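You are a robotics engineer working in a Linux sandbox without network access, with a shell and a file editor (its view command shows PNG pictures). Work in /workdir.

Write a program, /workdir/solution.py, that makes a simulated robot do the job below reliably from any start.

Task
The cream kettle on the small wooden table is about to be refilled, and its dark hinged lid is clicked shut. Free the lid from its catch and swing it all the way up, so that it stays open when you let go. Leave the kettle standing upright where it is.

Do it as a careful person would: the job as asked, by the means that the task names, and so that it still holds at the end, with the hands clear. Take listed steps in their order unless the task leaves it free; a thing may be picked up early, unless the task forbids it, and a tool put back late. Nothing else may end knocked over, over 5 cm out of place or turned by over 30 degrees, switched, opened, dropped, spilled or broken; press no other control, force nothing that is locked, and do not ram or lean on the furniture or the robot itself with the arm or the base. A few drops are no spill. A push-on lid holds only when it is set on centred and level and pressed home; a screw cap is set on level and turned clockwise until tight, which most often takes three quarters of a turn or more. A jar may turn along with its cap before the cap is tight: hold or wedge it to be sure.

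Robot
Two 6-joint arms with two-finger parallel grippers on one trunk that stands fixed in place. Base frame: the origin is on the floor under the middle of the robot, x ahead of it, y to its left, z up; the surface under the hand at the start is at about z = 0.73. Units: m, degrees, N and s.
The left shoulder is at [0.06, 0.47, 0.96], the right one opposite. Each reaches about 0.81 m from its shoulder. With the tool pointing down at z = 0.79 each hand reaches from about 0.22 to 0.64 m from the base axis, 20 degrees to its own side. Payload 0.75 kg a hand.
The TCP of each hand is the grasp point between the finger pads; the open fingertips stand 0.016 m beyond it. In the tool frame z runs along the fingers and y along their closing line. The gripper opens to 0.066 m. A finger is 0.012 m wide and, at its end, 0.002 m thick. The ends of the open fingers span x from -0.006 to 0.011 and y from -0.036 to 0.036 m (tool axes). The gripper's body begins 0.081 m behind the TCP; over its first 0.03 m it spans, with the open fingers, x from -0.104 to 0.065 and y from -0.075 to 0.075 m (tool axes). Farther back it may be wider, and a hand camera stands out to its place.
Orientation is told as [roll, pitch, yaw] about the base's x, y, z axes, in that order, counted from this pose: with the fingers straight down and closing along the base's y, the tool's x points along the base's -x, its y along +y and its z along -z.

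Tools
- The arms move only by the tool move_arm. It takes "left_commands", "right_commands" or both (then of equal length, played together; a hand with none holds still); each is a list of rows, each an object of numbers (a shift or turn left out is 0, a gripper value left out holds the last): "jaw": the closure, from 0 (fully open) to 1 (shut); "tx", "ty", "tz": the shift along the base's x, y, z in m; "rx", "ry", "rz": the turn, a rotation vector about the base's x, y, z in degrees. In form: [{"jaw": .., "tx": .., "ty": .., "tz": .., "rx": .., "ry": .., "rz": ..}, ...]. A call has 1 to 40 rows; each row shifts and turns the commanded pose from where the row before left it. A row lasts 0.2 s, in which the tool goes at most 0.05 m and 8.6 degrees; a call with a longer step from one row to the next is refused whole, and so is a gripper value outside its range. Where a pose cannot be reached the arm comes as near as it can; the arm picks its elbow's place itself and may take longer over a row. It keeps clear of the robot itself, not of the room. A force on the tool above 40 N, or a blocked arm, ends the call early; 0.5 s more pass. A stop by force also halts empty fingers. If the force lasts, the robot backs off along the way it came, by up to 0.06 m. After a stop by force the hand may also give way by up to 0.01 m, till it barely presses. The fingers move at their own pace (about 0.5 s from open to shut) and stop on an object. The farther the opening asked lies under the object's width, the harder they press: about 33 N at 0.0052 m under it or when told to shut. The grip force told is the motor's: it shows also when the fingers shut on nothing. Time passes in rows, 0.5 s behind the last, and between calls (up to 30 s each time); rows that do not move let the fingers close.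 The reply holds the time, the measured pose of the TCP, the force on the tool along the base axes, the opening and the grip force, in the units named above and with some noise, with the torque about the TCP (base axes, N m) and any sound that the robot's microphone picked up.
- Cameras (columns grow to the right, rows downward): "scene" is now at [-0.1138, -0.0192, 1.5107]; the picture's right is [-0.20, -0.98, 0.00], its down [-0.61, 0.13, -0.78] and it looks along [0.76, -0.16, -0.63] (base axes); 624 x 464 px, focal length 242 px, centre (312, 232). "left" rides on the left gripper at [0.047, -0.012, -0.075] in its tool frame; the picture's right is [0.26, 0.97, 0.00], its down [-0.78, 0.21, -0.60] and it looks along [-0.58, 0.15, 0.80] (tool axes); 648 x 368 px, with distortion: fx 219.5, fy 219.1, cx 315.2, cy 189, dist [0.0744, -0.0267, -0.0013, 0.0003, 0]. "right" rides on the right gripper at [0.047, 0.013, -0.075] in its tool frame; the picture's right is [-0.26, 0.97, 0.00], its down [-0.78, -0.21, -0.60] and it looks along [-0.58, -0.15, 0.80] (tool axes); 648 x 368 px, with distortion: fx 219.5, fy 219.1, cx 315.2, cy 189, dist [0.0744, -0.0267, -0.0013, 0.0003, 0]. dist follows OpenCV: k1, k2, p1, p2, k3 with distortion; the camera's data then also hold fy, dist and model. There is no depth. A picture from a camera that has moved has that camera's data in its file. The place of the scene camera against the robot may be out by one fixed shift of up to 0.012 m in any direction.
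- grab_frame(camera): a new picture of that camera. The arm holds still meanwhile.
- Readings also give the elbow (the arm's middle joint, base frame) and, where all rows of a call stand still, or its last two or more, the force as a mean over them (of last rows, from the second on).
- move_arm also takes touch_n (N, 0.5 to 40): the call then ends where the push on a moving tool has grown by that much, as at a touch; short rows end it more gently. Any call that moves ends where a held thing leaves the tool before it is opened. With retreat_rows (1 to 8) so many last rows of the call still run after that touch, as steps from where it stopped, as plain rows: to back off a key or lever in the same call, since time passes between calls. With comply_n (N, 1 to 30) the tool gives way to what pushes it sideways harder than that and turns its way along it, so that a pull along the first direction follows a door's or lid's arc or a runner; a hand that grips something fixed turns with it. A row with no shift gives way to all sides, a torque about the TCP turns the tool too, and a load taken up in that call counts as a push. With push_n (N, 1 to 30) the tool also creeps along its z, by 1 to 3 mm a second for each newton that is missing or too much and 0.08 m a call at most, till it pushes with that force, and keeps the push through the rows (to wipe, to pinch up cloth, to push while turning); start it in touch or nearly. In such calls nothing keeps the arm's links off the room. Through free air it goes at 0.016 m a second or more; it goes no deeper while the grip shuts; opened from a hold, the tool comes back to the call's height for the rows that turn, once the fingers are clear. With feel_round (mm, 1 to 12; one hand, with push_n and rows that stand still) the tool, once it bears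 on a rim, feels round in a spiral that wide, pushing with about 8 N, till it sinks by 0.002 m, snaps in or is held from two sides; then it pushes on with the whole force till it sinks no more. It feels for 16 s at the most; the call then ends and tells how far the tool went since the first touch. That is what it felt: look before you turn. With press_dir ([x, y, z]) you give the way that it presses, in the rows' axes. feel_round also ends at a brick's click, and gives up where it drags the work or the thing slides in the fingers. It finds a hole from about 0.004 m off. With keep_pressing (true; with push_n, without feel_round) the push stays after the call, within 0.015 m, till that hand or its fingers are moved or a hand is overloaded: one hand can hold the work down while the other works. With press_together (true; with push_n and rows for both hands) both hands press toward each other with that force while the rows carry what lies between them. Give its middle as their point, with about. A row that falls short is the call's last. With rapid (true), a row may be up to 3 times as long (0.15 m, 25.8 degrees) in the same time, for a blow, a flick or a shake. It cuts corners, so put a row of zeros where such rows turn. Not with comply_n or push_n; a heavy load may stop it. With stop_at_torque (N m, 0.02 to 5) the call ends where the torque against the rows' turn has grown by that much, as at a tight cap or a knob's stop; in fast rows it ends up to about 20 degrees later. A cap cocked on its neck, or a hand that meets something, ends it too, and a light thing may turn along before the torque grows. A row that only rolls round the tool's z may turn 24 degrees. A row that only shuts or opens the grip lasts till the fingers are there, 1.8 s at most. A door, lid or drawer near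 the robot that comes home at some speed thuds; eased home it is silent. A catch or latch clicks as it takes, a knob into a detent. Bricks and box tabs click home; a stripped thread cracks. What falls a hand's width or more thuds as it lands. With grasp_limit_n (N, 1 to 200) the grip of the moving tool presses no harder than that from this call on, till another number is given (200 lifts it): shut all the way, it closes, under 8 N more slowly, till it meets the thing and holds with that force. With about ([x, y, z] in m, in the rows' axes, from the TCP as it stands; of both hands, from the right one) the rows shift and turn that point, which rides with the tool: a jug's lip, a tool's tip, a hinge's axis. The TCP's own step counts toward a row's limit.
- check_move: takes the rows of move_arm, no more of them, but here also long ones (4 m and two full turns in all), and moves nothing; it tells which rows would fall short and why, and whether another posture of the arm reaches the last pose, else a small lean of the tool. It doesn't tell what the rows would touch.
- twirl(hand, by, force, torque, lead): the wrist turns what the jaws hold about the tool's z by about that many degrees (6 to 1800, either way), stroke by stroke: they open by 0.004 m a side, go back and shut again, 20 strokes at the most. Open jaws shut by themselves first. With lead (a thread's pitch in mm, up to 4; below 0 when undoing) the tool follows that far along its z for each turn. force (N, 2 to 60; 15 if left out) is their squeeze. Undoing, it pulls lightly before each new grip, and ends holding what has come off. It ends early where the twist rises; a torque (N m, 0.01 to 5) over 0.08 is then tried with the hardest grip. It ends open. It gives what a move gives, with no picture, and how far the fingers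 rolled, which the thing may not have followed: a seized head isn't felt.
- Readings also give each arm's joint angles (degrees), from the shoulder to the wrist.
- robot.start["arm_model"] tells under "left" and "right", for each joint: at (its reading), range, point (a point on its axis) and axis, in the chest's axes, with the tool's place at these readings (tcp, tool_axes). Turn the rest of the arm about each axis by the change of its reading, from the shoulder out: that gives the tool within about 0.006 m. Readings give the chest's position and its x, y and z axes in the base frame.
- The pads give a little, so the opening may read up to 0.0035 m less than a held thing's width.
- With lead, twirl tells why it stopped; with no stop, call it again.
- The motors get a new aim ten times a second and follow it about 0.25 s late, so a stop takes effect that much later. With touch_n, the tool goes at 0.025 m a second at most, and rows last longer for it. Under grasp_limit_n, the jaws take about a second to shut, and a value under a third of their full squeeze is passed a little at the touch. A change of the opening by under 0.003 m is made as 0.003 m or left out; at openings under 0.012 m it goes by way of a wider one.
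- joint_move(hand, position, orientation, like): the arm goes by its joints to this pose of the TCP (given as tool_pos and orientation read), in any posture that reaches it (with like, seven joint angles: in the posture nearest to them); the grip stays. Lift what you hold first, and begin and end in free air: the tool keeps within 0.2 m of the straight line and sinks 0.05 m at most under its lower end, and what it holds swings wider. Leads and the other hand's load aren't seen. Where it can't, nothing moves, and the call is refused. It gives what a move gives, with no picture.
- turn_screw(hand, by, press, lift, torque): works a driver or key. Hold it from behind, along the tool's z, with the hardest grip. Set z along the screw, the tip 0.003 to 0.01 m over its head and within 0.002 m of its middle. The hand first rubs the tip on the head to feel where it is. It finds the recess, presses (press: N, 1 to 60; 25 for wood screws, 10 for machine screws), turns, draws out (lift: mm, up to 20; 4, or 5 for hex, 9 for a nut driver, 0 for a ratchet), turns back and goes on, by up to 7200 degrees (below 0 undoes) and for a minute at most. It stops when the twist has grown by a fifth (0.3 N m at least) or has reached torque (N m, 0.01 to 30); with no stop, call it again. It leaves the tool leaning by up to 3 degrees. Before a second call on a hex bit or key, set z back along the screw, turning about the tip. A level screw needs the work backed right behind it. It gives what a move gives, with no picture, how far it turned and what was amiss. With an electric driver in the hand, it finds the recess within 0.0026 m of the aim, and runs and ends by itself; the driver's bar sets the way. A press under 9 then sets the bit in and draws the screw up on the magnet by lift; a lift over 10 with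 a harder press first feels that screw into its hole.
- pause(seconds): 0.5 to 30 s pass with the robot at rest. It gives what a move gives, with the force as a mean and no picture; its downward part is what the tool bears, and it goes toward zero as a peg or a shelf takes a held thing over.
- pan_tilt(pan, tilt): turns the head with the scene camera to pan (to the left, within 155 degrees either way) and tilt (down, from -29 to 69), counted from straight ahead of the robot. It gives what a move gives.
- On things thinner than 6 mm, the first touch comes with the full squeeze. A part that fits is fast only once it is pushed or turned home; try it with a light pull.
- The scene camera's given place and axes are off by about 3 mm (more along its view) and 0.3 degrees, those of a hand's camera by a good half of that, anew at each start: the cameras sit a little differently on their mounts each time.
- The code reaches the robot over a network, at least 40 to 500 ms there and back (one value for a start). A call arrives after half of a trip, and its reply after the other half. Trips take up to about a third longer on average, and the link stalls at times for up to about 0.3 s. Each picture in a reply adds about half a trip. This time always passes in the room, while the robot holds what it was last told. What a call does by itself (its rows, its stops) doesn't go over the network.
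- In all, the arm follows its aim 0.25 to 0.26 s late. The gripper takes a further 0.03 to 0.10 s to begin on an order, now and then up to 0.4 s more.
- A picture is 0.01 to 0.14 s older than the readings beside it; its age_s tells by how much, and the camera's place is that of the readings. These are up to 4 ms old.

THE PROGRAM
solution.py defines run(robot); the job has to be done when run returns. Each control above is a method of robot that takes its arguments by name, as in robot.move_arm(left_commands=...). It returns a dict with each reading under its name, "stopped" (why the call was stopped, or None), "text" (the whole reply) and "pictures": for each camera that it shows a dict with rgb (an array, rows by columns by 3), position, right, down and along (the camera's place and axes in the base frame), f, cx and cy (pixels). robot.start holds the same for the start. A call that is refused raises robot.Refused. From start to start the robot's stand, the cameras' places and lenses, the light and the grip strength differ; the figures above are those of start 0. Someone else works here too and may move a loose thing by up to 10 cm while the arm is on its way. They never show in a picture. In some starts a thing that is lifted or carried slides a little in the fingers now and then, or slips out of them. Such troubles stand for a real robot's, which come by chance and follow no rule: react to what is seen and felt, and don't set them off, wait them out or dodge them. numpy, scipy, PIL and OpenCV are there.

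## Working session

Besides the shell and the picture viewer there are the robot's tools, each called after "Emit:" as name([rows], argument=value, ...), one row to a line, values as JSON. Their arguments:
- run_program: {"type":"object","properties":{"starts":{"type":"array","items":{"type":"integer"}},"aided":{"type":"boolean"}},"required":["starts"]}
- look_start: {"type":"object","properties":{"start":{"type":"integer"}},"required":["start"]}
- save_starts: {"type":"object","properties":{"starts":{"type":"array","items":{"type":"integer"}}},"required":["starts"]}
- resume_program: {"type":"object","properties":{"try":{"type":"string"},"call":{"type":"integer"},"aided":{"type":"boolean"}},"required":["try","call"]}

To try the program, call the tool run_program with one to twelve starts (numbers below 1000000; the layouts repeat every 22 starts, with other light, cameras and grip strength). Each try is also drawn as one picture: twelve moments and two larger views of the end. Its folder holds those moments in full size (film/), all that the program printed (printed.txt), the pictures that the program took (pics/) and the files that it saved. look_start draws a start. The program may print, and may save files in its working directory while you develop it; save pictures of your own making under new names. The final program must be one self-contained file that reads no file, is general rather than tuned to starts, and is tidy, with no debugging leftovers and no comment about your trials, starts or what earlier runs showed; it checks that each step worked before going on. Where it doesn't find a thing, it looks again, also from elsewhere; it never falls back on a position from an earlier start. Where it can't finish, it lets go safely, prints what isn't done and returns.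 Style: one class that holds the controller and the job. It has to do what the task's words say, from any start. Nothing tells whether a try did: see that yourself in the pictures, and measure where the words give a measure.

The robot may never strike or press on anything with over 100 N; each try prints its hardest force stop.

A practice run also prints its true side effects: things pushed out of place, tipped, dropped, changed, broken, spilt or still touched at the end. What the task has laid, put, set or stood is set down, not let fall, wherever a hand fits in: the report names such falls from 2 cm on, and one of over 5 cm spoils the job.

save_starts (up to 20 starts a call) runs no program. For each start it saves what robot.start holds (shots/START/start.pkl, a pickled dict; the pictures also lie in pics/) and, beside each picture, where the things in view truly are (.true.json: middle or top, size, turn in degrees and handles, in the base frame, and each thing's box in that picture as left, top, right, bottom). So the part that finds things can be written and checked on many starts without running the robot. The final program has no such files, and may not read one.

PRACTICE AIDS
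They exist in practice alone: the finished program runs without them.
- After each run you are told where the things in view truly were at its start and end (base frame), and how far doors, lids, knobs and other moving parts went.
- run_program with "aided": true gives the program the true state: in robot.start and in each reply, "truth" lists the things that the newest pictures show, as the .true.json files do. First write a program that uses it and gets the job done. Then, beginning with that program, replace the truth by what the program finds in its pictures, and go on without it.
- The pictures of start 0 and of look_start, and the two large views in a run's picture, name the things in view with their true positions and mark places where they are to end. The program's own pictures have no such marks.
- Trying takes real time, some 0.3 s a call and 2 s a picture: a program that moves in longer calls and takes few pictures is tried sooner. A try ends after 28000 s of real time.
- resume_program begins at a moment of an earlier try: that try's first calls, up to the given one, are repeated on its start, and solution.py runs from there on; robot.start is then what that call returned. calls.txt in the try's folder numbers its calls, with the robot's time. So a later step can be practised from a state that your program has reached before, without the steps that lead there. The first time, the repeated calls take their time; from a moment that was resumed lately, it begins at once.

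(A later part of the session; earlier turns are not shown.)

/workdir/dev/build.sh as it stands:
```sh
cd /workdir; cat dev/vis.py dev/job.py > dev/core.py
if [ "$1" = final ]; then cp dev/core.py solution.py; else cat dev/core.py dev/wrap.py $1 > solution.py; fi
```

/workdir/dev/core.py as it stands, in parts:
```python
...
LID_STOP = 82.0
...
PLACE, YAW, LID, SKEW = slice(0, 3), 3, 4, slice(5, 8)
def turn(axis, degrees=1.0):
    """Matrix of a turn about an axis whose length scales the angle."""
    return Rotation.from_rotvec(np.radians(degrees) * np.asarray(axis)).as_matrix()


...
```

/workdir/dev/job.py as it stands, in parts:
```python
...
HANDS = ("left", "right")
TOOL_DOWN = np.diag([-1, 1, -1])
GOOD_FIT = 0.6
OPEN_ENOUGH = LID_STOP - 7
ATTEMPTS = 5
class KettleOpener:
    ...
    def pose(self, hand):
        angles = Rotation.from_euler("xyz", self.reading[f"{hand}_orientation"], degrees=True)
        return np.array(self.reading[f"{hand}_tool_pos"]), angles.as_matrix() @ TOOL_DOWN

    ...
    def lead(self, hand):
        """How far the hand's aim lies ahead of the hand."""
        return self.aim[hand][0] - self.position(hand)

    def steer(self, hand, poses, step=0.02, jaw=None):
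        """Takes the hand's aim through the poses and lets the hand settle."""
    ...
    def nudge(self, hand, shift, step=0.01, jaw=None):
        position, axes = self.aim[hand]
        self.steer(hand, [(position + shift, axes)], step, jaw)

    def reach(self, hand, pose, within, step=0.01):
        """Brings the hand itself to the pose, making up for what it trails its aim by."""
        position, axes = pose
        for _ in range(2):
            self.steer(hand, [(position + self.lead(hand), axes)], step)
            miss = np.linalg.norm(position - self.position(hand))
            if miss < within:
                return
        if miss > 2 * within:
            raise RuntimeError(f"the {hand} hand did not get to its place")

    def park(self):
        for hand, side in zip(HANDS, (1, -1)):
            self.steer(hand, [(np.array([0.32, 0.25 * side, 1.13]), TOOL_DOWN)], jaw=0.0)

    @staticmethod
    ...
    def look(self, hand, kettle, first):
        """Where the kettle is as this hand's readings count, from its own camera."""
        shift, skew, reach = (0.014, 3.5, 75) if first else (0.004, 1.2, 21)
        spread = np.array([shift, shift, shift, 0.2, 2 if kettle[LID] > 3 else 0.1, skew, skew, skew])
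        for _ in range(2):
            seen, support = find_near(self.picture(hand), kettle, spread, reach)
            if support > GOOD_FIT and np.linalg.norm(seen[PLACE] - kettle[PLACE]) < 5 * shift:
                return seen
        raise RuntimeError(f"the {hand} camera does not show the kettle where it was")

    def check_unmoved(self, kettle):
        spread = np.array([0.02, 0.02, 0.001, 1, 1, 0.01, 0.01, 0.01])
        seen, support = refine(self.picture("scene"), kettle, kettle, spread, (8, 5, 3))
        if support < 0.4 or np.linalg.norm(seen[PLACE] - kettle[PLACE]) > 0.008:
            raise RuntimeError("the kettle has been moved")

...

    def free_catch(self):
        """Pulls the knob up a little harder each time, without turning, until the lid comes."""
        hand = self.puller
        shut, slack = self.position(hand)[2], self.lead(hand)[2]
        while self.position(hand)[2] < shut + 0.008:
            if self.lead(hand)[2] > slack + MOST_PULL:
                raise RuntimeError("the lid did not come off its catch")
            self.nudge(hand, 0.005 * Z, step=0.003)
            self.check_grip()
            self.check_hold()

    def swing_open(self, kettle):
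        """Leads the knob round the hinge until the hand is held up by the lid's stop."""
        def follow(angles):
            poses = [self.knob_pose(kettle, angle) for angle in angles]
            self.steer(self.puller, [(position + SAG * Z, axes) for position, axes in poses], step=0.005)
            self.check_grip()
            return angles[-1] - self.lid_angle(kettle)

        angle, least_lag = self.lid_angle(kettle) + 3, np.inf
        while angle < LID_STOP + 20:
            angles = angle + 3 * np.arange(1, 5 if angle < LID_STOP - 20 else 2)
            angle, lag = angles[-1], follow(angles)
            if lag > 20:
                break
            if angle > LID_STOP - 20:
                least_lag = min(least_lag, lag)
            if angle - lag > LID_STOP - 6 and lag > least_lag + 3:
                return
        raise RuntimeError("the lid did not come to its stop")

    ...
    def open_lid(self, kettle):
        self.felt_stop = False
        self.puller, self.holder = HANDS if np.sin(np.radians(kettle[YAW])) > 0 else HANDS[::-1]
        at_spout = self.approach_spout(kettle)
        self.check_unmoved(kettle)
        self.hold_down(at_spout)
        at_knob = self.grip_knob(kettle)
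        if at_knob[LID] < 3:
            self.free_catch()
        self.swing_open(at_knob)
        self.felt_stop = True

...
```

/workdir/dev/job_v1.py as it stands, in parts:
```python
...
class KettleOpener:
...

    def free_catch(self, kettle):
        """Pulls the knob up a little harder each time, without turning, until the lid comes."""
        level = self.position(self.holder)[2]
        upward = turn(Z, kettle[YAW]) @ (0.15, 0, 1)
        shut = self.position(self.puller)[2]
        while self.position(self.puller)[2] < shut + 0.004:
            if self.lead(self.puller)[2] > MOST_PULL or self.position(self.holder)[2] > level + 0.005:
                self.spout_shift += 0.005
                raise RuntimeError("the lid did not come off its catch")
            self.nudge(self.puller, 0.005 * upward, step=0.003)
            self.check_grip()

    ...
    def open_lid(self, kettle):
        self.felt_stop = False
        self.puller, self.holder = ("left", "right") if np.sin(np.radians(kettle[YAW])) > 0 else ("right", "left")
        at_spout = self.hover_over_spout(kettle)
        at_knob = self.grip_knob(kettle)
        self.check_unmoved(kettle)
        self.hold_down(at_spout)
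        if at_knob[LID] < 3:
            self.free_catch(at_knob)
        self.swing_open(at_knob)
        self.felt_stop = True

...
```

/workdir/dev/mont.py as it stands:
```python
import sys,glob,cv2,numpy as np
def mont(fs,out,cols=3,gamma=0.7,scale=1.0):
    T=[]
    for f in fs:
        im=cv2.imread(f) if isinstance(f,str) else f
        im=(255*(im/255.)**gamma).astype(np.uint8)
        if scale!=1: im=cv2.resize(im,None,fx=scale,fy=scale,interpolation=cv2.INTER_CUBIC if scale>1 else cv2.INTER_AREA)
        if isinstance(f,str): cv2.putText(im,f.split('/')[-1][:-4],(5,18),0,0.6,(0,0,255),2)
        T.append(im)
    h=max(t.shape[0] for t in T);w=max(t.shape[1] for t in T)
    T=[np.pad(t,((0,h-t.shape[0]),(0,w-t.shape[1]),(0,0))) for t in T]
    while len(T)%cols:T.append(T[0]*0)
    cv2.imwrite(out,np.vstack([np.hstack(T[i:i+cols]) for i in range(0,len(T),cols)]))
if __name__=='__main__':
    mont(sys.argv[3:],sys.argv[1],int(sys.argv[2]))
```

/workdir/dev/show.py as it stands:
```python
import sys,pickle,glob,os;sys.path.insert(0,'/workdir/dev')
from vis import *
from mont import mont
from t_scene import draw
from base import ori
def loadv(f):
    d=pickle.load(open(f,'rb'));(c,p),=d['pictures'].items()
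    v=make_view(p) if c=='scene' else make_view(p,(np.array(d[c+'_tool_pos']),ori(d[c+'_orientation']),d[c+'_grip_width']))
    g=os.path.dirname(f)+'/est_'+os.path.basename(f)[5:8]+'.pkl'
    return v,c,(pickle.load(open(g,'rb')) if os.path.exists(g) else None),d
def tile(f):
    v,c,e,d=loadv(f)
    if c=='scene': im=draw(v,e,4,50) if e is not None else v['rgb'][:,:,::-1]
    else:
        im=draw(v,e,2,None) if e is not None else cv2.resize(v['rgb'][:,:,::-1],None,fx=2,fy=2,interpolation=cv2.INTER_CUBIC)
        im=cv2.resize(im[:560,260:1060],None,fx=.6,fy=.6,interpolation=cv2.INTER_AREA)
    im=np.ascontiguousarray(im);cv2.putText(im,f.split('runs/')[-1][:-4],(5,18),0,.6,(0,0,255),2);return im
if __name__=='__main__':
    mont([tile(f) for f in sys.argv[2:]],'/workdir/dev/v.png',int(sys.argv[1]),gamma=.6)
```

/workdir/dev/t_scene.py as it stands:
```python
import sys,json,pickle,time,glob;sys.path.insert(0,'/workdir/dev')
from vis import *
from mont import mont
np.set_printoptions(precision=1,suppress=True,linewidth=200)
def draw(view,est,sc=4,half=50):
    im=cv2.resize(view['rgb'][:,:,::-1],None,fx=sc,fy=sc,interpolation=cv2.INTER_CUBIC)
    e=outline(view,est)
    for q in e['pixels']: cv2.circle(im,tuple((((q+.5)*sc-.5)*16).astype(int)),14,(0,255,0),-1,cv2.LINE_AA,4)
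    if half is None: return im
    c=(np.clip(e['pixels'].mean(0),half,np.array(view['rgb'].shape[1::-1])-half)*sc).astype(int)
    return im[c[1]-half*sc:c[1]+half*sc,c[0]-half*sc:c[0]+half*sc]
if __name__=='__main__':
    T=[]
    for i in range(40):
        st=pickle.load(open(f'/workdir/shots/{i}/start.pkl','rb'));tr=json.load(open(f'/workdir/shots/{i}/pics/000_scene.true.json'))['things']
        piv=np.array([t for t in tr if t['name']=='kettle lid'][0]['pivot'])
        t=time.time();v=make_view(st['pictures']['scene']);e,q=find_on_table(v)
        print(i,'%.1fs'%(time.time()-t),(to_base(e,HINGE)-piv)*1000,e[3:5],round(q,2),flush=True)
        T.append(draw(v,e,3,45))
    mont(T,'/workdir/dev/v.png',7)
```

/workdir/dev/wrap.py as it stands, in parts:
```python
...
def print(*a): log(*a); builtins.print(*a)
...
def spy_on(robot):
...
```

```bash
cd /workdir && cut -c1-140 runs/012_start8/log.txt; for s in 6 7 3; do grep -E "SEE|rest miss" runs/012_start$s/log.txt | cut -c1-110; echo; done; python3 dev/show.py 4 $(for s in 6 7 8; do ls runs/012_start$s/snap*left.pkl; done)
```

```text
-- let_go
  1 l t3 [ 321.3  248.3 1127.6] lead [-1.3  1.7  2.4] F [ 10 -10   9] w 0.0659  | lid -0.0 k [0.339, -0.004, 0.828] 90.0 0  
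  2 r t7 [ 322.  -248.8 1128.4] lead [-2.  -1.2  1.6] F [12 12 10] w 0.0659  | lid -0.0 k [0.339, -0.004, 0.828] 90.0 0  
  3 SEE scene [333.6 -42.6 730. ] [89.5  0.  -0.   0.   0. ] q 0.91 err [-4.9 -8.6  0. ]
-- approach_spout
  4 r t15 [ 334.8 -165.2 1026.4] lead [-2.2  2.6  3.6] F [14  4 -1] w 0.0659  | lid -0.0 k [0.339, -0.004, 0.828] 90.0 0  
  5 SEE hand [339.8 -32.6 722.3] [89.5 -0.   2.2  6.2 -3.8] q 0.86 err [ 1.3  1.4 -7.7]
  6 r t19 [ 332.5 -134.8  991.5] lead [ 4.2  4.8 -0.6] F [-10  -9   1] w 0.0659  | lid -0.0 k [0.339, -0.004, 0.828] 90.0 0  
  7 r t20 [ 339.2 -131.4  987. ] lead [ 4.   3.6 -0.3] F [-12  -7   0] w 0.0659  | lid -0.0 k [0.339, -0.004, 0.828] 90.0 0  
  8 SEE hand [335.8 -32.8 722.1] [89.5 -0.1  1.9  6.5 -2.6] q 0.86 err [-2.7  1.2 -7.9]
  9 r t24 [ 339.9 -110.4  965.7] lead [-0.9  3.3 -5.8] F [4 0 6] w 0.0659  | lid -0.0 k [0.339, -0.004, 0.828] 90.0 0  
 10 SEE hand [333.1 -31.4 722. ] [89.4 -0.1  2.3  6.7 -1.7] q 0.86 err [-5.3  2.6 -8. ]
-- hold_down
 12 r t28 [ 339.5 -110.8  964.1] lead [-0.5  3.7 -4.2] F [ 1 -1  3] w 0.0329  | lid -0.0 k [0.339, -0.004, 0.828] 90.0 0  
 13 r t30 [333.  -97.8 953.4] lead [-1.   3.1 -6.6] F [4 1 6] w 0.0329  | lid -0.0 k [0.339, -0.004, 0.828] 90.0 0  
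 14 r t32 [332.6 -97.3 941.4] lead [-1.2  2.  -5.9] F [3 1 5] w 0.0329  | lid -0.0 k [0.339, -0.004, 0.828] 90.0 0  
 15 r t34 [332.9 -97.8 935.9] lead [-1.5  2.5 -5.4] F [4 2 5] w 0.0329  | lid -0.0 k [0.339, -0.004, 0.828] 90.0 0  
 16 r t36 [332.8 -97.5 930.8] lead [-1.4  2.2 -5.3] F [3 2 7] w 0.0329  | lid -0.0 k [0.339, -0.004, 0.828] 90.0 0  
 17 r t38 [333.3 -96.9 928.5] lead [-1.9  1.6 -8. ] F [3 1 8] w 0.0329  | lid -0.0 k [0.339, -0.004, 0.828] 90.0 0  
 18 r t39 [333.8 -96.2 928. ] lead [ -2.4   0.9 -12.5] F [ 2  0 11] w 0.0326  | lid -0.0 k [0.339, -0.004, 0.828] 90.0 0  
 19 r t41 [333.8 -96.2 928. ] lead [ -2.4   0.9 -17.5] F [ 1 -2 15] w 0.0329  | lid -0.0 k [0.339, -0.004, 0.828] 90.0 0  
 20 r t43 [334.  -96.1 927.9] lead [ -2.6   0.8 -22.4] F [-1 -6 20] w 0.0333  | lid -0.0 k [0.339, -0.004, 0.828] 90.0 0  
   rest miss 0.9
-- grip_knob
 22 l t48 [ 329.9   22.8 1027.8] lead [ 4.2 -3.5 -0.1] F [-11  10  -2] w 0.0659  | lid -0.0 k [0.339, -0.004, 0.828] 90.0 0  
 23 SEE hand [334.4 -27.7 717. ] [89.5 -0.  -2.2 -4.2 -0.6] q 1.00 err [ -4.1   6.3 -13. ]
 24 l t52 [335.4  -2.4 975.4] lead [ 3.4 -5.7  0.2] F [-9 12  0] w 0.0659  | lid -0.0 k [0.339, -0.003, 0.828] 90.0 0  
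 25 SEE hand [333.6 -31.4 718.5] [89.5 -0.  -2.9 -4.7 -1.2] q 0.77 err [ -4.9   2.6 -11.5]
 26 l t55 [333.6 -26.6 959.3] lead [ 3.4 -5.1  0.5] F [-9 13  0] w 0.0659  | lid -0.0 k [0.339, -0.003, 0.828] 90.0 0  
 27 SEE hand [332.4 -30.5 719.1] [89.5 -0.  -2.6 -4.1 -1.2] q 0.73 err [ -6.1   3.5 -10.9]
 28 l t58 [333.5 -32.8 953.4] lead [ 2.3 -5.2 -0.5] F [-6  9  2] w 0.0659  | lid -0.0 k [0.339, -0.003, 0.828] 90.0 0  
 29 l t60 [331.6 -38.5 944.7] lead [ 3.  -6.   0.8] F [-9 13  2] w 0.0659  | lid -0.0 k [0.339, -0.003, 0.828] 90.0 0  
 30 l t62 [332.9 -39.3 945.6] lead [ 1.7 -5.2 -0.1] F [-7 11  2] w 0.0226  | lid -0.0 k [0.339, -0.003, 0.828] 90.0 0  
-- free_catch
 32 l t65 [333.  -39.1 945.6] lead [ 1.6 -5.4  4.9] F [-10  14  -4] w 0.0226  | lid 0.0 k [0.339, -0.003, 0.828] 90.0 0  
 33 l t67 [333.2 -38.9 945.8] lead [ 1.4 -5.6  9.7] F [-10  11  -9] w 0.0226  | lid 0.1 k [0.339, -0.003, 0.828] 90.0 0  
 34 l t68 [333.8 -38.2 948. ] lead [ 0.8 -6.3 12.5] F [-4  8 -3] w 0.0226  | lid 2.2 k [0.339, -0.003, 0.828] 90.0 0  
 35 l t70 [333.8 -37.9 949. ] lead [ 0.8 -6.6 16.5] F [-7 12 -8] w 0.0226  | lid 2.9 k [0.339, -0.003, 0.828] 90.0 0  
 36 l t72 [334.3 -37.3 950.2] lead [ 0.3 -7.2 20.3] F [-7 12 -8] w 0.0226  | lid 4.0 k [0.339, -0.003, 0.828] 90.0 0  
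 37 l t74 [334.5 -36.3 952. ] lead [ 0.1 -8.2 23.5] F [ -6  13 -11] w 0.0226  | lid 5.3 k [0.339, -0.003, 0.828] 90.0 0  
 38 l t75 [334.8 -35.6 953.5] lead [-0.2 -8.9 27. ] F [ -8  15 -12] w 0.0226  | lid 6.6 k [0.339, -0.003, 0.828] 90.0 0  
 39 l t77 [335.  -34.9 955.1] lead [-0.4 -9.6 30.4] F [ -6  13 -13] w 0.0226  | lid 8.0 k [0.339, -0.003, 0.828] 90.0 0  
-- swing_open
   felt angle 7.5
 40 l t80 [329.6 -25.2 972.3] lead [ 2.8  1.2 11.6] F [ 13 -15  -1] w 0.0222  | lid 24.5 k [0.34, -0.003, 0.828] 90.0 0  
   felt angle 22.0
 41 l t82 [327.6 -14.3 983.4] lead [ 4.9  2.3 11.4] F [ 10 -16  -1] w 0.0222  | lid 37.0 k [0.34, -0.003, 0.828] 90.0 0  
   felt angle 33.5
 42 l t84 [326.4  -1.3 991.8] lead [ 6.3  3.4 11.2] F [  8 -14  -3] w 0.0222  | lid 49.6 k [0.34, -0.003, 0.828] 90.0 0  
   felt angle 44.5
 43 l t87 [325.3  14.3 997. ] lead [ 7.5  3.4 11. ] F [  6 -13  -4] w 0.0222  | lid 62.9 k [0.34, -0.003, 0.828] 90.0 0  
   felt angle 56.25
 44 l t89 [324.4  30.5 998.5] lead [ 8.5  3.5 11.3] F [  8 -12  -4] w 0.0222  | lid 75.8 k [0.34, -0.003, 0.828] 90.0 0  
   felt angle 68.0
 45 l t90 [324.2  35.3 998. ] lead [ 8.8  2.9 11.7] F [  4 -10  -3] w 0.0222  | lid 79.5 k [0.34, -0.003, 0.828] 90.0 0  
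   felt angle 71.25
 46 l t92 [323.9  38.7 997.8] lead [ 9.1  3.6 11.6] F [  6 -14  -5] w 0.0222  | lid 82.0 k [0.34, -0.003, 0.828] 90.0 0  
   felt angle 73.75
 47 l t94 [322.1  40.9 998.2] lead [10.9  5.5 10.6] F [  4 -18  -4] w 0.0218  | lid 82.0 k [0.339, -0.001, 0.828] 90.0 0  
   felt angle 75.5
 48 l t95 [320.7  43.8 998.2] lead [12.4  6.7  9.9] F [  4 -22  -4] w 0.0222  | lid 82.0 k [0.339, 0.0, 0.829] 90.0 1  
   felt angle 77.5
 49 l t97 [320.4  45.4 998. ] lead [12.7  9.1  9.3] F [  5 -26  -6] w 0.0222  | lid 82.0 k [0.339, 0.0, 0.829] 90.0 1  
   felt angle 78.5
-- let_go
 50 l t99 [319.6  43.1 998.7] lead [0.8 2.3 5.3] F [ 15 -17  -4] w 0.0218  | lid 82.0 k [0.339, 0.0, 0.829] 91.0 1  
 51 l t102 [318.   44.2 996.1] lead [2.4 1.2 7.9] F [ 8 -8 -6] w 0.0459  | lid 81.9 k [0.34, -0.001, 0.828] 91.0 0  
 52 l t105 [ 320.4  123.6 1026.2] lead [-0.1  0.4  4.6] F [10 -8 -4] w 0.0459  | lid 81.9 k [0.34, -0.001, 0.828] 91.0 0  
 53 r t108 [327.8 -98.9 967.9] lead [ 3.6  3.6 12.1] F [-3 -2 -9] w 0.0329  | lid 81.8 k [0.342, -0.002, 0.828] 89.0 0  
 54 r t110 [ 332.1 -151.8  998.4] lead [-2.1  0.9  4.3] F [11  9 -3] w 0.0329  | lid 81.8 k [0.342, -0.002, 0.828] 89.0 0  
 55 l t116 [ 316.   250.  1133.1] lead [ 4.   0.  -3.1] F [-10   8 -11] w 0.0659  | lid 81.8 k [0.342, -0.002, 0.828] 89.0 0  
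 56 r t122 [ 321.3 -251.6 1129.2] lead [-1.3  1.6  0.8] F [-2 -3 -7] w 0.0659  | lid 81.8 k [0.342, -0.002, 0.828] 89.0 0  
 57 SEE scene [333.2 -41.  735.9] [89.9 79.2 -0.  -0.  -0. ] q 0.89 err [-8.7 -8.   5.9]
Done: the lid stands open at about 79 degrees.
  3 SEE scene [392.9 -34.8 726.4] [88.7  0.9 -0.   0.  -0. ] q 0.89 err [ 5.3 -0.8 -3.6]
  5 SEE hand [424.2 -47.9 747.7] [88.7 -0.  -5.6 -4.   0.4] q 0.84 err [ 36.6 -14.   17.7]
  8 SEE hand [425.4 -49.6 746.9] [88.7 -0.1 -5.8 -4.1  0.9] q 0.83 err [ 37.8 -15.6  16.9]
 10 SEE hand [421.6 -47.7 745.4] [88.6 -0.1 -5.  -4.3  3.3] q 0.82 err [ 34.  -13.8  15.4]
   rest miss -2.7
 24 SEE hand [385.9 -30.9 715.4] [88.7  0.  -1.4  3.6  2.5] q 0.99 err [ -1.7   3.1 -14.6]
 26 SEE hand [385.3 -34.9 718.6] [88.7 -0.  -2.2  3.6  2. ] q 0.82 err [ -2.3  -0.9 -11.4]
 28 SEE hand [386.4 -36.  719.6] [88.7 -0.  -2.6  3.6  2.6] q 0.67 err [ -1.2  -2.  -10.4]
 58 SEE scene [391.  -33.4 732.7] [89.2 78.3 -0.  -0.   0. ] q 0.86 err [ 0.9 -0.4  2.7]

  3 SEE scene [337.   12.6 724.2] [89.1  0.6 -0.  -0.   0. ] q 0.87 err [-1.1 -3.4 -5.8]
  5 SEE hand [337.3  19.8 727.7] [89.1 -0.   0.8 -0.6 -4.4] q 0.91 err [-0.8  3.8 -2.3]
  7 SEE hand [334.2  20.9 729. ] [89.1 -0.1  0.8 -0.7 -3. ] q 0.89 err [-3.8  4.9 -1. ]
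  9 SEE hand [332.8  21.5 729.5] [89.1 -0.1  0.7 -0.5 -2.3] q 0.85 err [-5.2  5.5 -0.5]
   rest miss 0.5
 23 SEE hand [337.5  14.7 727.6] [89.1  0.   0.8  0.1 -1.8] q 0.99 err [-0.6 -1.3 -2.4]
 25 SEE hand [338.2  13.7 728.2] [89.1  0.   0.9 -0.2 -2.4] q 0.82 err [ 0.2 -2.3 -1.8]
 27 SEE hand [338.1  14.1 728.4] [89.1  0.   1.1 -0.  -2.1] q 0.75 err [ 0.  -1.9 -1.6]
 58 SEE scene [335.5  14.7 728.8] [89.9 78.1 -0.  -0.   0. ] q 0.84 err [-4.5 -3.3 -1.2]

  3 SEE scene [387.8 -42.8 732.4] [89.5 -1.5 -0.   0.   0. ] q 0.91 err [-0.6 -8.8  2.4]
  5 SEE hand [395.7 -39.4 732.6] [89.5 -0.  -1.2 -2.   2.3] q 0.92 err [ 7.3 -5.4  2.6]
  7 SEE hand [395.4 -36.5 731.6] [89.5 -0.  -0.3 -1.8  2. ] q 0.93 err [ 6.9 -2.5  1.6]
  9 SEE hand [393.9 -36.5 730.7] [89.5 -0.  -0.  -1.9  2.9] q 0.86 err [ 5.5 -2.6  0.7]
   rest miss -1.2
 23 SEE hand [385.3 -36.1 730.4] [89.5  0.  -0.   2.1 -1.2] q 0.98 err [-3.2 -2.1  0.4]
 25 SEE hand [385.5 -36.  731. ] [89.5  0.   0.3  2.2 -1.5] q 0.86 err [-2.9 -2.   1. ]
 27 SEE hand [386.3 -35.5 731.2] [89.5  0.   0.6  2.2 -2.2] q 0.75 err [-2.2 -1.5  1.2]
 57 SEE scene [386.4 -41.9 736.7] [91.  80.1 -0.   0.  -0. ] q 0.91 err [-4.8 -7.9  6.7]
```

View /workdir/dev/v.png

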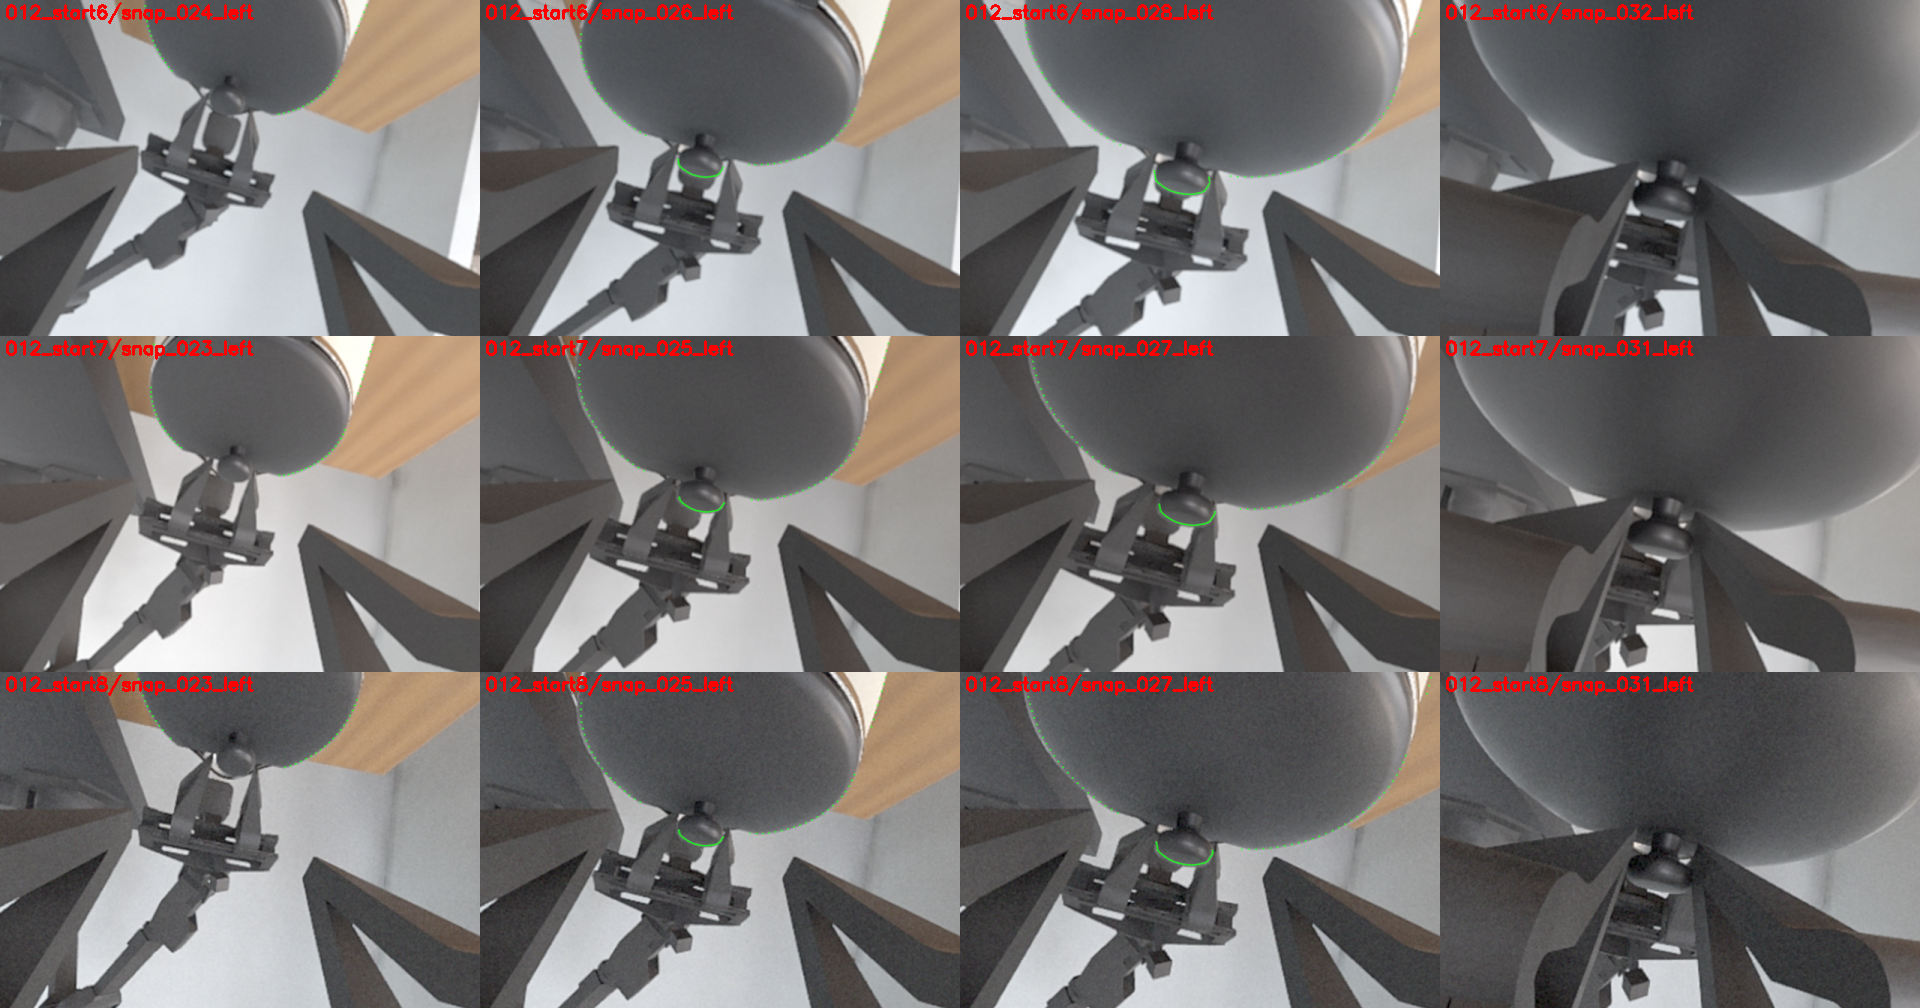

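```bash
cd /workdir && python3 - <<'EOF'
s=open('dev/job.py').read()
def rep(a,b):
    global s
    assert s.count(a)==1,a
    s=s.replace(a,b)
rep('shift, skew, reach = (0.014, 3.5, 75) if first else (0.004, 1.2, 21)','shift, skew, reach, enough = (0.014, 3.5, 75, GOOD_FIT) if first else (0.004, 1.2, 21, FAIR_FIT)')
rep('if support > GOOD_FIT and np.linalg.norm(seen','if support > enough and np.linalg.norm(seen')
rep('GOOD_FIT = 0.6\n','GOOD_FIT, FAIR_FIT = 0.6, 0.45\n')
rep('support < 0.4 or','support < FAIR_FIT or')
rep('def free_catch(self):','def free_catch(self, kettle):')
rep('self.free_catch()','self.free_catch(at_knob)')
rep('self.nudge(hand, 0.005 * Z, step=0.003)','self.nudge(hand, turn(Z, kettle[YAW]) @ (0.001, 0, 0.005), step=0.003)')
rep('if lag > 20:','if lag > 14:')
rep('angle - lag > LID_STOP - 6 and','angle - lag > LID_STOP - 14 and')
open('dev/job.py','w').write(s)
EOF
cat > dev/x_fail.py <<'EOF'

def run(robot):
    job=spy_on(robot); fails=[15,38,62,999]; sw=job.swing_open; la=job.lid_angle; st={'at':1e9}
    def lid_angle(k):
        a=la(k)
        if a>st['at']: raise RuntimeError('injected at %.0f'%a)
        return a
    def swing(k):
        st['at']=fails.pop(0) if fails else 1e9
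        sw(k)
        if st['at']==999: raise RuntimeError('injected at the stop')
    job.lid_angle=lid_angle; job.swing_open=swing
    job.run()
EOF
sh dev/build.sh dev/x_fail.py
```

```text
(no output)
```

Emit:
run_program(starts=[9,10], aided=true)

```text
start 9: the program ran to its end; ended at 428 s after 235 calls; force stops 0; side effects: none; picture: runs/013_start9/film.png
truly, at the start (base frame, m): kettle lid middle [0.389, -0.032, 0.929], turned to -0.0 degrees (shut 0.0, open 82.0); kettle middle [0.389, -0.004, 0.828], turned 90.0 degrees
truly, at the end (base frame, m): kettle lid middle [0.392, 0.021, 0.986], turned to 81.8 degrees (shut 0.0, open 82.0); kettle middle [0.393, 0.0, 0.828], turned 91.0 degrees
truly, parts that move: kettle lid turns from 0 (shut) to 82 (open) degrees: -0 at the start, -0 to 82 on the way, 81.8 at the end; kettle switch turns from 0 (shut) to 14 (open) degrees: -0 at the start, -0 to -0 on the way, 0 at the end
Starting again: injected at 19.
Starting again: injected at 44.
Starting again: injected at 70.
Starting again: injected at the stop.
Done: the lid stands open at about 80 degrees.

start 10: the program ran to its end; ended at 400 s after 217 calls; force stops 0; side effects: none; picture: runs/013_start10/film.png
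truly, at the start (base frame, m): kettle lid middle [0.339, 0.018, 0.929], turned to -0.0 degrees (shut 0.0, open 82.0); kettle middle [0.339, 0.046, 0.828], turned 90.0 degrees; kettle switch middle [0.436, 0.07, 0.752], turned to -0.0 degrees (shut 0.0, open 14.0)
truly, at the end (base frame, m): kettle lid middle [0.345, 0.074, 0.986], turned to 81.8 degrees (shut 0.0, open 82.0); kettle middle [0.344, 0.052, 0.828], turned 86.0 degrees; kettle switch middle [0.442, 0.069, 0.752], turned to 0.0 degrees (shut 0.0, open 14.0)
truly, parts that move: kettle lid turns from 0 (shut) to 82 (open) degrees: -0 at the start, -0 to 82 on the way, 81.8 at the end; kettle switch turns from 0 (shut) to 14 (open) degrees: -0 at the start, -0 to -0 on the way, 0 at the end
Starting again: injected at 24.
Starting again: injected at 43.
Starting again: injected at 65.
Starting again: injected at the stop.
Done: the lid stands open at about 79 degrees.
```

```bash
cd /workdir && for s in 9 10; do grep -E -A3 "Starting|let_go" runs/013_start$s/log.txt | grep -vE "^--$" | cut -c1-135 | tail -n +5; grep -E "SEE|rest miss" runs/013_start$s/log.txt | cut -c1-100; echo; done
```

```text
Starting again: injected at 19.
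-- let_go
 39 l t65 [389.8 -29.7 975.9] lead [-0.2  0.3  6.7] F [ 17 -18   2] w 0.0229  | lid 18.4 k [0.39, -0.003, 0.828] 90.0 0  
 40 l t68 [389.8 -29.8 976.2] lead [-0.2  0.4  6.4] F [ 2 -3  1] w 0.0459  | lid 2.8 k [0.39, -0.003, 0.828] 90.0 0  
 41 l t70 [ 390.7   33.  1028.7] lead [-1.6  2.5 12.6] F [ 15 -14  -1] w 0.0459  | lid 2.8 k [0.39, -0.003, 0.828] 90.0 0  
Starting again: injected at 44.
-- let_go
 85 l t148 [ 389.7   -0.7 1000.4] lead [ 0.  -0.2  5.9] F [ 14 -11   0] w 0.0229  | lid 46.4 k [0.39, -0.003, 0.828] 90.0 0  
 86 l t151 [ 389.8   -0.8 1000.7] lead [-0.1 -0.1  5.6] F [ 2 -1  1] w 0.0459  | lid 2.8 k [0.39, -0.003, 0.828] 90.0 0  
 87 l t154 [ 390.5   71.2 1038. ] lead [-0.9  2.1 10.2] F [ 15 -11  -2] w 0.0459  | lid 2.8 k [0.39, -0.003, 0.828] 90.0 0  
Starting again: injected at 70.
-- let_go
134 l t237 [ 390.    33.7 1007.8] lead [ 0.  -0.5  6. ] F [11 -6 -1] w 0.0229  | lid 73.4 k [0.39, -0.003, 0.828] 90.0 0  
135 l t240 [ 390.    33.8 1007.7] lead [ 0.  -0.6  6.1] F [1 0 0] w 0.0459  | lid 2.8 k [0.39, -0.003, 0.828] 90.0 0  
136 l t243 [ 388.5  110.4 1033.5] lead [-1.3  1.5  6.6] F [ 14 -10  -4] w 0.0459  | lid 2.8 k [0.39, -0.003, 0.828] 90.0 0  
Starting again: injected at the stop.
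-- let_go
188 l t332 [ 386.3   50.2 1007. ] lead [ 0.4 -0.4  6. ] F [ 17 -17  -5] w 0.0229  | lid 82.0 k [0.389, 0.0, 0.828] 92.0 0  
189 l t335 [ 386.3   50.1 1007. ] lead [ 0.4 -0.3  6. ] F [0 0 0] w 0.0459  | lid 81.9 k [0.39, 0.0, 0.828] 92.0 0  
190 l t338 [ 384.3  127.6 1025.5] lead [-0.5  1.8  7.3] F [14 -9 -6] w 0.0459  | lid 81.9 k [0.39, 0.0, 0.828] 92.0 0  
-- let_go
228 l t406 [ 382.5   54.  1010.2] lead [-0.3  1.5  6.1] F [ 17 -15  -4] w 0.0217  | lid 82.0 k [0.388, 0.004, 0.829] 93.0 2  
229 l t409 [ 382.5   53.1 1010.3] lead [-0.3  2.4  6. ] F [ 1 -1  1] w 0.0457  | lid 81.9 k [0.391, 0.001, 0.828] 92.0 0  
230 l t412 [ 379.3  134.1 1032.2] lead [-1.4  0.5  7.4] F [14 -8 -5] w 0.0457  | lid 81.9 k [0.391, 0.001, 0.828] 92.0 0  
  3 SEE scene [387.6 -34.4 735.6] [89.8 -1.  -0.   0.   0. ] q 0.87 err [-1.2 -0.4  5.6]
  5 SEE hand [397.4 -40.8 739.9] [89.8 -0.  -2.8 -1.4 -0.8] q 0.92 err [ 8.6 -6.8  9.9]
  7 SEE hand [397.1 -38.9 740.9] [89.8 -0.1 -2.5 -1.1  0.8] q 0.89 err [ 8.3 -4.9 10.9]
  9 SEE hand [397.3 -38.6 740.6] [89.8 -0.1 -2.4 -1.   1.6] q 0.86 err [ 8.5 -4.6 10.6]
   rest miss -1.2
 23 SEE hand [391.2 -31.  726. ] [89.8  0.   0.3 -2.3 -0.3] q 0.99 err [ 2.4  3.  -4. ]
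 25 SEE hand [390.8 -32.6 727.2] [89.8 -0.  -0.1 -2.6 -0.9] q 0.82 err [ 2.   1.4 -2.8]
 27 SEE hand [390.3 -32.6 727.7] [89.9 -0.  -0.2 -2.6 -2.4] q 0.73 err [ 1.4  1.4 -2.3]
 46 SEE scene [388.5 -34.  735. ] [90.1  2.3 -0.   0.  -0. ] q 0.87 err [-1.6  0.   5. ]
 48 SEE hand [397.8 -39.1 741.5] [90.1  0.  -2.4 -1.3 -0.7] q 0.92 err [ 7.7 -5.1 11.5]
 50 SEE hand [401.6 -38.6 742.7] [90.1  0.1 -2.4 -1.  -1.5] q 0.88 err [11.5 -4.6 12.7]
 52 SEE hand [402.4 -38.9 742.2] [90.1  0.1 -2.4 -1.1 -1.8] q 0.85 err [12.3 -4.9 12.2]
   rest miss -3.1
 66 SEE hand [391.1 -27.1 726.7] [90.1  0.   2.5 -2.2 -0.7] q 0.98 err [ 1.1  6.9 -3.3]
 68 SEE hand [391.  -29.6 728.7] [90.1  0.   2.7 -2.6 -1.5] q 0.81 err [ 0.9  4.4 -1.3]
 70 SEE hand [391.  -31.1 730.2] [90.1  0.   2.3 -2.5 -1.1] q 0.73 err [0.9 2.9 0.2]
 92 SEE scene [388.9 -33.8 734.7] [90.3  2.4 -0.   0.  -0. ] q 0.87 err [-1.4  0.2  4.7]
 94 SEE hand [397.3 -39.1 741.1] [90.3  0.  -2.5 -1.4 -0.5] q 0.91 err [ 7.  -5.1 11.1]
 96 SEE hand [401.5 -39.  742.6] [90.3  0.1 -2.5 -1.  -1.4] q 0.88 err [11.1 -5.  12.6]
 98 SEE hand [401.9 -38.6 743. ] [90.3  0.1 -2.4 -1.  -1.4] q 0.82 err [11.5 -4.6 13. ]
   rest miss -4.0
112 SEE hand [391.2 -26.5 726.4] [90.3  0.   2.7 -2.3 -1.1] q 0.98 err [ 0.9  7.5 -3.6]
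114 SEE hand [390.7 -30.2 729.1] [90.3  0.   2.3 -2.4 -1.4] q 0.76 err [ 0.4  3.8 -0.9]
116 SEE hand [390.9 -30.5 730.4] [90.3  0.   2.7 -2.6 -2.3] q 0.75 err [0.6 3.5 0.4]
141 SEE scene [388.8 -33.6 734.8] [89.7  2.5 -0.   0.  -0. ] q 0.88 err [-0.9  0.4  4.8]
143 SEE hand [398.3 -38.9 741.5] [89.7  0.  -2.4 -1.4 -0.8] q 0.91 err [ 8.6 -4.9 11.5]
145 SEE hand [397.2 -38.5 742.6] [89.7  0.1 -2.4 -1.1  1.3] q 0.89 err [ 7.5 -4.5 12.6]
147 SEE hand [398.2 -38.8 741.9] [89.7  0.1 -2.5 -1.1  1.8] q 0.82 err [ 8.5 -4.8 11.9]
   rest miss -2.5
162 SEE hand [391.8 -26.9 726.9] [89.7  0.   2.4 -2.3 -0.9] q 0.98 err [ 2.1  7.1 -3.1]
164 SEE hand [391.2 -29.3 728.8] [89.7  0.   2.7 -2.7 -1.9] q 0.83 err [ 1.5  4.7 -1.2]
166 SEE hand [391.3 -30.4 730.2] [89.8  0.   2.5 -2.7 -2.6] q 0.76 err [1.6 3.6 0.2]
195 SEE scene [387.9 -31.1 738.5] [92.5 79.8 -0.   0.  -0. ] q 0.87 err [-3.8 -0.1  8.5]
197 SEE hand [395.7 -36.3 740.6] [92.5 81.4 -2.4 -1.2  0.4] q 0.89 err [ 4.  -5.4 10.6]
199 SEE hand [397.4 -36.  742.2] [92.5 79.7 -2.4 -0.9  1. ] q 0.85 err [ 5.7 -5.1 12.2]
201 SEE hand [398.4 -34.3 742. ] [92.5 77.9 -2.  -0.9  1.5] q 0.79 err [ 6.8 -3.4 12. ]
   rest miss -3.0
215 SEE hand [386.5 -31.4 733.7] [92.5 79.7 -0.5 -2.9 -2.1] q 0.95 err [-5.2 -0.4  3.7]
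217 SEE hand [389.7 -32.4 732. ] [92.5 81.   0.  -3.7 -1.8] q 0.95 err [-1.9 -1.5  2. ]
219 SEE hand [391.  -32.7 731.3] [92.5 81.4  0.2 -3.7 -1.2] q 0.91 err [-0.6 -1.8  1.3]
235 SEE scene [389.7 -31.1 738.7] [92.  79.7 -0.   0.  -0. ] q 0.87 err [-4.5 -0.1  8.7]

Starting again: injected at 24.
-- let_go
 41 l t66 [341.8  23.8 984.2] lead [0.  0.  6.2] F [ 13 -12   1] w 0.0224  | lid 23.2 k [0.339, 0.048, 0.828] 88.0 0  
 42 l t69 [341.3  24.9 982.2] lead [ 0.5 -1.1  8.2] F [ 7 -7  0] w 0.0463  | lid 5.3 k [0.339, 0.048, 0.828] 88.0 0  
 43 l t71 [ 342.4   90.4 1034.4] lead [-2.   1.1 10.6] F [ 13 -12  -1] w 0.0463  | lid 5.3 k [0.339, 0.048, 0.828] 88.0 0  
Starting again: injected at 43.
-- let_go
 80 l t140 [ 343.1   43.6 1000.4] lead [-0.1 -0.3  5.9] F [ 8 -9  1] w 0.0215  | lid 42.2 k [0.339, 0.049, 0.828] 87.0 0  
 81 l t142 [342.4  44.1 999.5] lead [ 0.6 -0.8  6.8] F [ 5 -7  0] w 0.0465  | lid 5.3 k [0.339, 0.049, 0.828] 87.0 0  
 82 l t144 [ 345.6  113.3 1044.2] lead [-2.3  1.9  9.3] F [ 13 -10  -2] w 0.0465  | lid 5.3 k [0.339, 0.049, 0.828] 87.0 0  
Starting again: injected at 65.
-- let_go
122 l t218 [ 345.6   74.1 1011.1] lead [-0.2 -0.7  6.1] F [ 10 -10  -1] w 0.0211  | lid 64.5 k [0.339, 0.051, 0.828] 87.0 0  
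123 l t220 [ 346.4   75.1 1011.3] lead [-1.  -1.7  5.9] F [ 6 -6 -1] w 0.0461  | lid 2.9 k [0.339, 0.051, 0.828] 87.0 0  
124 l t223 [ 349.8  152.3 1044.1] lead [-3.8 -1.7  6.2] F [11 -7 -3] w 0.0461  | lid 2.9 k [0.339, 0.051, 0.828] 87.0 0  
Starting again: injected at the stop.
-- let_go
169 l t303 [ 342.1  102.1 1010.2] lead [0.4 0.  6. ] F [ 14 -12  -4] w 0.0212  | lid 82.0 k [0.338, 0.054, 0.829] 89.0 1  
170 l t305 [ 341.8  102.7 1009.6] lead [ 0.7 -0.6  6.6] F [10 -8 -5] w 0.0461  | lid 81.9 k [0.339, 0.053, 0.828] 88.0 0  
171 l t308 [ 343.6  181.5 1035. ] lead [-0.7 -0.2  4.5] F [14 -7 -6] w 0.0461  | lid 81.9 k [0.339, 0.053, 0.828] 88.0 0  
-- let_go
210 l t379 [ 343.8  106.6 1008.7] lead [-0.4  2.4  6. ] F [ 16 -15  -6] w 0.0211  | lid 82.0 k [0.34, 0.055, 0.829] 88.0 1  
211 l t381 [ 343.8  108.3 1007.3] lead [-0.4  0.7  7.4] F [10 -7 -7] w 0.0461  | lid 81.9 k [0.341, 0.053, 0.828] 88.0 0  
212 l t384 [ 344.6  187.6 1031. ] lead [-1.7  0.9  4.4] F [14 -7 -5] w 0.0461  | lid 81.9 k [0.341, 0.053, 0.828] 88.0 0  
  3 SEE scene [336.3  11.7 727. ] [89.7  1.6 -0.   0.  -0. ] q 0.86 err [-2.4 -4.3 -3. ]
  5 SEE hand [350.7  11.7 741.7] [89.7 -0.  -3.3 -5.3  3.1] q 0.90 err [12.  -4.3 11.7]
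  7 SEE hand [350.9  12.8 742.1] [89.7 -0.1 -2.8 -5.   4.8] q 0.90 err [12.2 -3.2 12.1]
  9 SEE hand [352.5  13.2 741.2] [89.7 -0.1 -2.7 -5.   5.1] q 0.86 err [13.8 -2.8 11.2]
   rest miss -2.2
 23 SEE hand [341.1  17.1 729.3] [89.7  0.   1.7 -2.1 -2.4] q 0.99 err [ 2.4  1.1 -0.7]
 25 SEE hand [342.9  15.6 730. ] [89.7  0.   1.5 -2.7 -2.9] q 0.78 err [ 4.2 -0.4  0. ]
 27 SEE hand [343.   16.2 730.2] [89.8  0.   1.6 -2.6 -3.1] q 0.72 err [4.3 0.2 0.2]
 48 SEE scene [333.5  13.6 729.4] [87.2  3.9 -0.  -0.   0. ] q 0.86 err [-3.4 -3.5 -0.6]
 50 SEE hand [349.9  15.7 742.6] [87.2  1.3 -2.8 -5.2  2.7] q 0.92 err [12.9 -1.4 12.6]
 52 SEE hand [350.4  14.4 742.3] [87.1  1.3 -2.9 -5.   3.7] q 0.90 err [13.4 -2.6 12.3]
 54 SEE hand [351.6  14.4 741.8] [87.1  1.3 -2.8 -5.   4.5] q 0.84 err [14.7 -2.7 11.8]
   rest miss -2.3
 68 SEE hand [338.9  13.2 730.6] [87.2  4.5 -1.  -2.6 -4. ] q 0.85 err [ 1.9 -3.9  0.6]
 70 SEE hand [340.5  14.6 729. ] [87.2  4.3 -0.4 -2.8 -4. ] q 0.77 err [ 3.5 -2.4 -1. ]
 72 SEE hand [340.8  16.2 728.2] [87.2  4.3 -0.5 -2.4 -3.8] q 0.74 err [ 3.8 -0.8 -1.8]
 87 SEE scene [334.3  14.1 728.7] [85.7  4.1 -0.  -0.   0. ] q 0.87 err [-3.1 -3.1 -1.3]
 89 SEE hand [352.4  15.5 742.6] [85.7  1.3 -2.9 -5.2  1.8] q 0.92 err [15.  -1.7 12.6]
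 91 SEE hand [356.5  15.  742.5] [85.7  1.3 -2.9 -4.9  0.8] q 0.90 err [19.1 -2.2 12.5]
 93 SEE hand [356.4  15.1 742.2] [85.7  1.3 -2.7 -5.   1.1] q 0.86 err [18.9 -2.  12.2]
   rest miss -2.7
108 SEE hand [339.4  14.7 730.6] [85.7  4.2 -0.5 -2.3 -3.7] q 0.91 err [ 2.  -2.5  0.6]
110 SEE hand [341.3  16.3 728.7] [85.7  4.3  0.3 -2.6 -4.1] q 0.78 err [ 3.9 -0.8 -1.3]
112 SEE hand [341.7  16.7 729.6] [85.7  3.6  0.1 -2.3 -4.5] q 0.71 err [ 4.3 -0.4 -0.4]
129 SEE scene [334.3  16.5 728.9] [86.5  4.  -0.  -0.  -0. ] q 0.86 err [-3.  -3.6 -1.1]
131 SEE hand [350.5  17.9 742.8] [86.5  1.1 -2.9 -5.2  2.6] q 0.92 err [13.2 -2.2 12.8]
133 SEE hand [351.7  17.7 742.7] [86.5  1.1 -2.8 -5.   3.2] q 0.89 err [14.4 -2.4 12.7]
135 SEE hand [352.   17.1 741.8] [86.5  1.1 -2.8 -5.   4.6] q 0.84 err [14.7 -3.  11.8]
   rest miss -2.3
149 SEE hand [340.9  16.8 730.4] [86.6  4.4 -0.8 -2.4 -2.4] q 0.86 err [ 3.6 -3.3  0.4]
151 SEE hand [341.8  18.  729.2] [86.6  4.2 -0.2 -2.8 -3. ] q 0.74 err [ 4.5 -2.1 -0.8]
153 SEE hand [341.5  19.6 728.8] [86.6  4.2 -0.1 -2.5 -3.5] q 0.68 err [ 4.2 -0.5 -1.2]
176 SEE scene [336.5  16.  727.8] [85.1 79.5 -0.1 -0.  -0. ] q 0.84 err [-2.4 -4.3 -2.2]
178 SEE hand [351.9  18.7 742.5] [85.1 79.8 -2.8 -5.   2.5] q 0.88 err [13.1 -1.5 12.5]
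180 SEE hand [354.8  17.9 742.1] [85.1 79.2 -2.8 -4.9  2.6] q 0.83 err [16.  -2.3 12.1]
182 SEE hand [354.6  19.1 741.6] [85.1 78.  -2.4 -4.7  3.2] q 0.80 err [15.8 -1.1 11.6]
   rest miss -3.1
197 SEE hand [335.6  22.8 730.5] [85.1 80.2  1.6 -2.8 -5.5] q 0.97 err [-3.2  2.6  0.5]
199 SEE hand [338.8  22.4 730.4] [85.1 81.   1.8 -3.5 -5.8] q 0.94 err [-0.   2.2  0.4]
201 SEE hand [340.6  21.6 730.9] [85.1 80.4  1.7 -3.8 -5.7] q 0.91 err [1.8 1.4 0.9]
217 SEE scene [337.9  17.2 728.1] [84.3 79.4 -0.   0.   0. ] q 0.85 err [-2.  -4.1 -1.9]
```

```bash
cd /workdir && python3 - <<'EOF'
s=open('dev/job.py').read()
def rep(a,b):
    global s
    assert s.count(a)==1,a
    s=s.replace(a,b)
rep('OPEN_ENOUGH = LID_STOP - 7','OPEN_ENOUGH = LID_STOP - 10')
rep('if at_knob[LID] < 3:','if at_knob[LID] < 10:')
rep('''        for hand, side in zip(HANDS, (1, -1)):
            self.steer(hand, [(np.array([0.32, 0.25 * side, 1.13]), TOOL_DOWN)], jaw=0.0)
''','''        """Takes the hands out of the head's view. In free air they trail their aim but
        little, so a long lead means that a stop has put the count of the aim out."""
        for hand, side in zip(HANDS, (1, -1)):
            self.steer(hand, [(np.array([0.32, 0.25 * side, 1.13]), TOOL_DOWN)], jaw=0.0)
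            if np.linalg.norm(self.lead(hand)) > 0.015:
                self.aim[hand] = self.pose(hand)
''')
rep('''        for _ in range(2):
            seen, support = find_near''','''        for rise in (0, 0.015):
            if rise:
                self.nudge(hand, rise * Z)
            seen, support = find_near''')
open('dev/job.py','w').write(s)
EOF
cat > dev/x_move.py <<'EOF'

def run(robot):
    global ATTEMPTS
    ATTEMPTS=7
    job=spy_on(robot); offs=[(.1,0,0),(-.1,0,0),(0,.1,0),(0,-.1,0),(.035,.035,0),(0,0,25)]; sv=job.survey
    def survey():
        k=sv()
        if offs:
            o=offs.pop(0); k[:2]+=o[:2]; k[YAW]+=o[2]; print('faked',o)
        return k
    job.survey=survey
    job.run()
EOF
sh dev/build.sh dev/x_move.py
```

```text
(no output)
```

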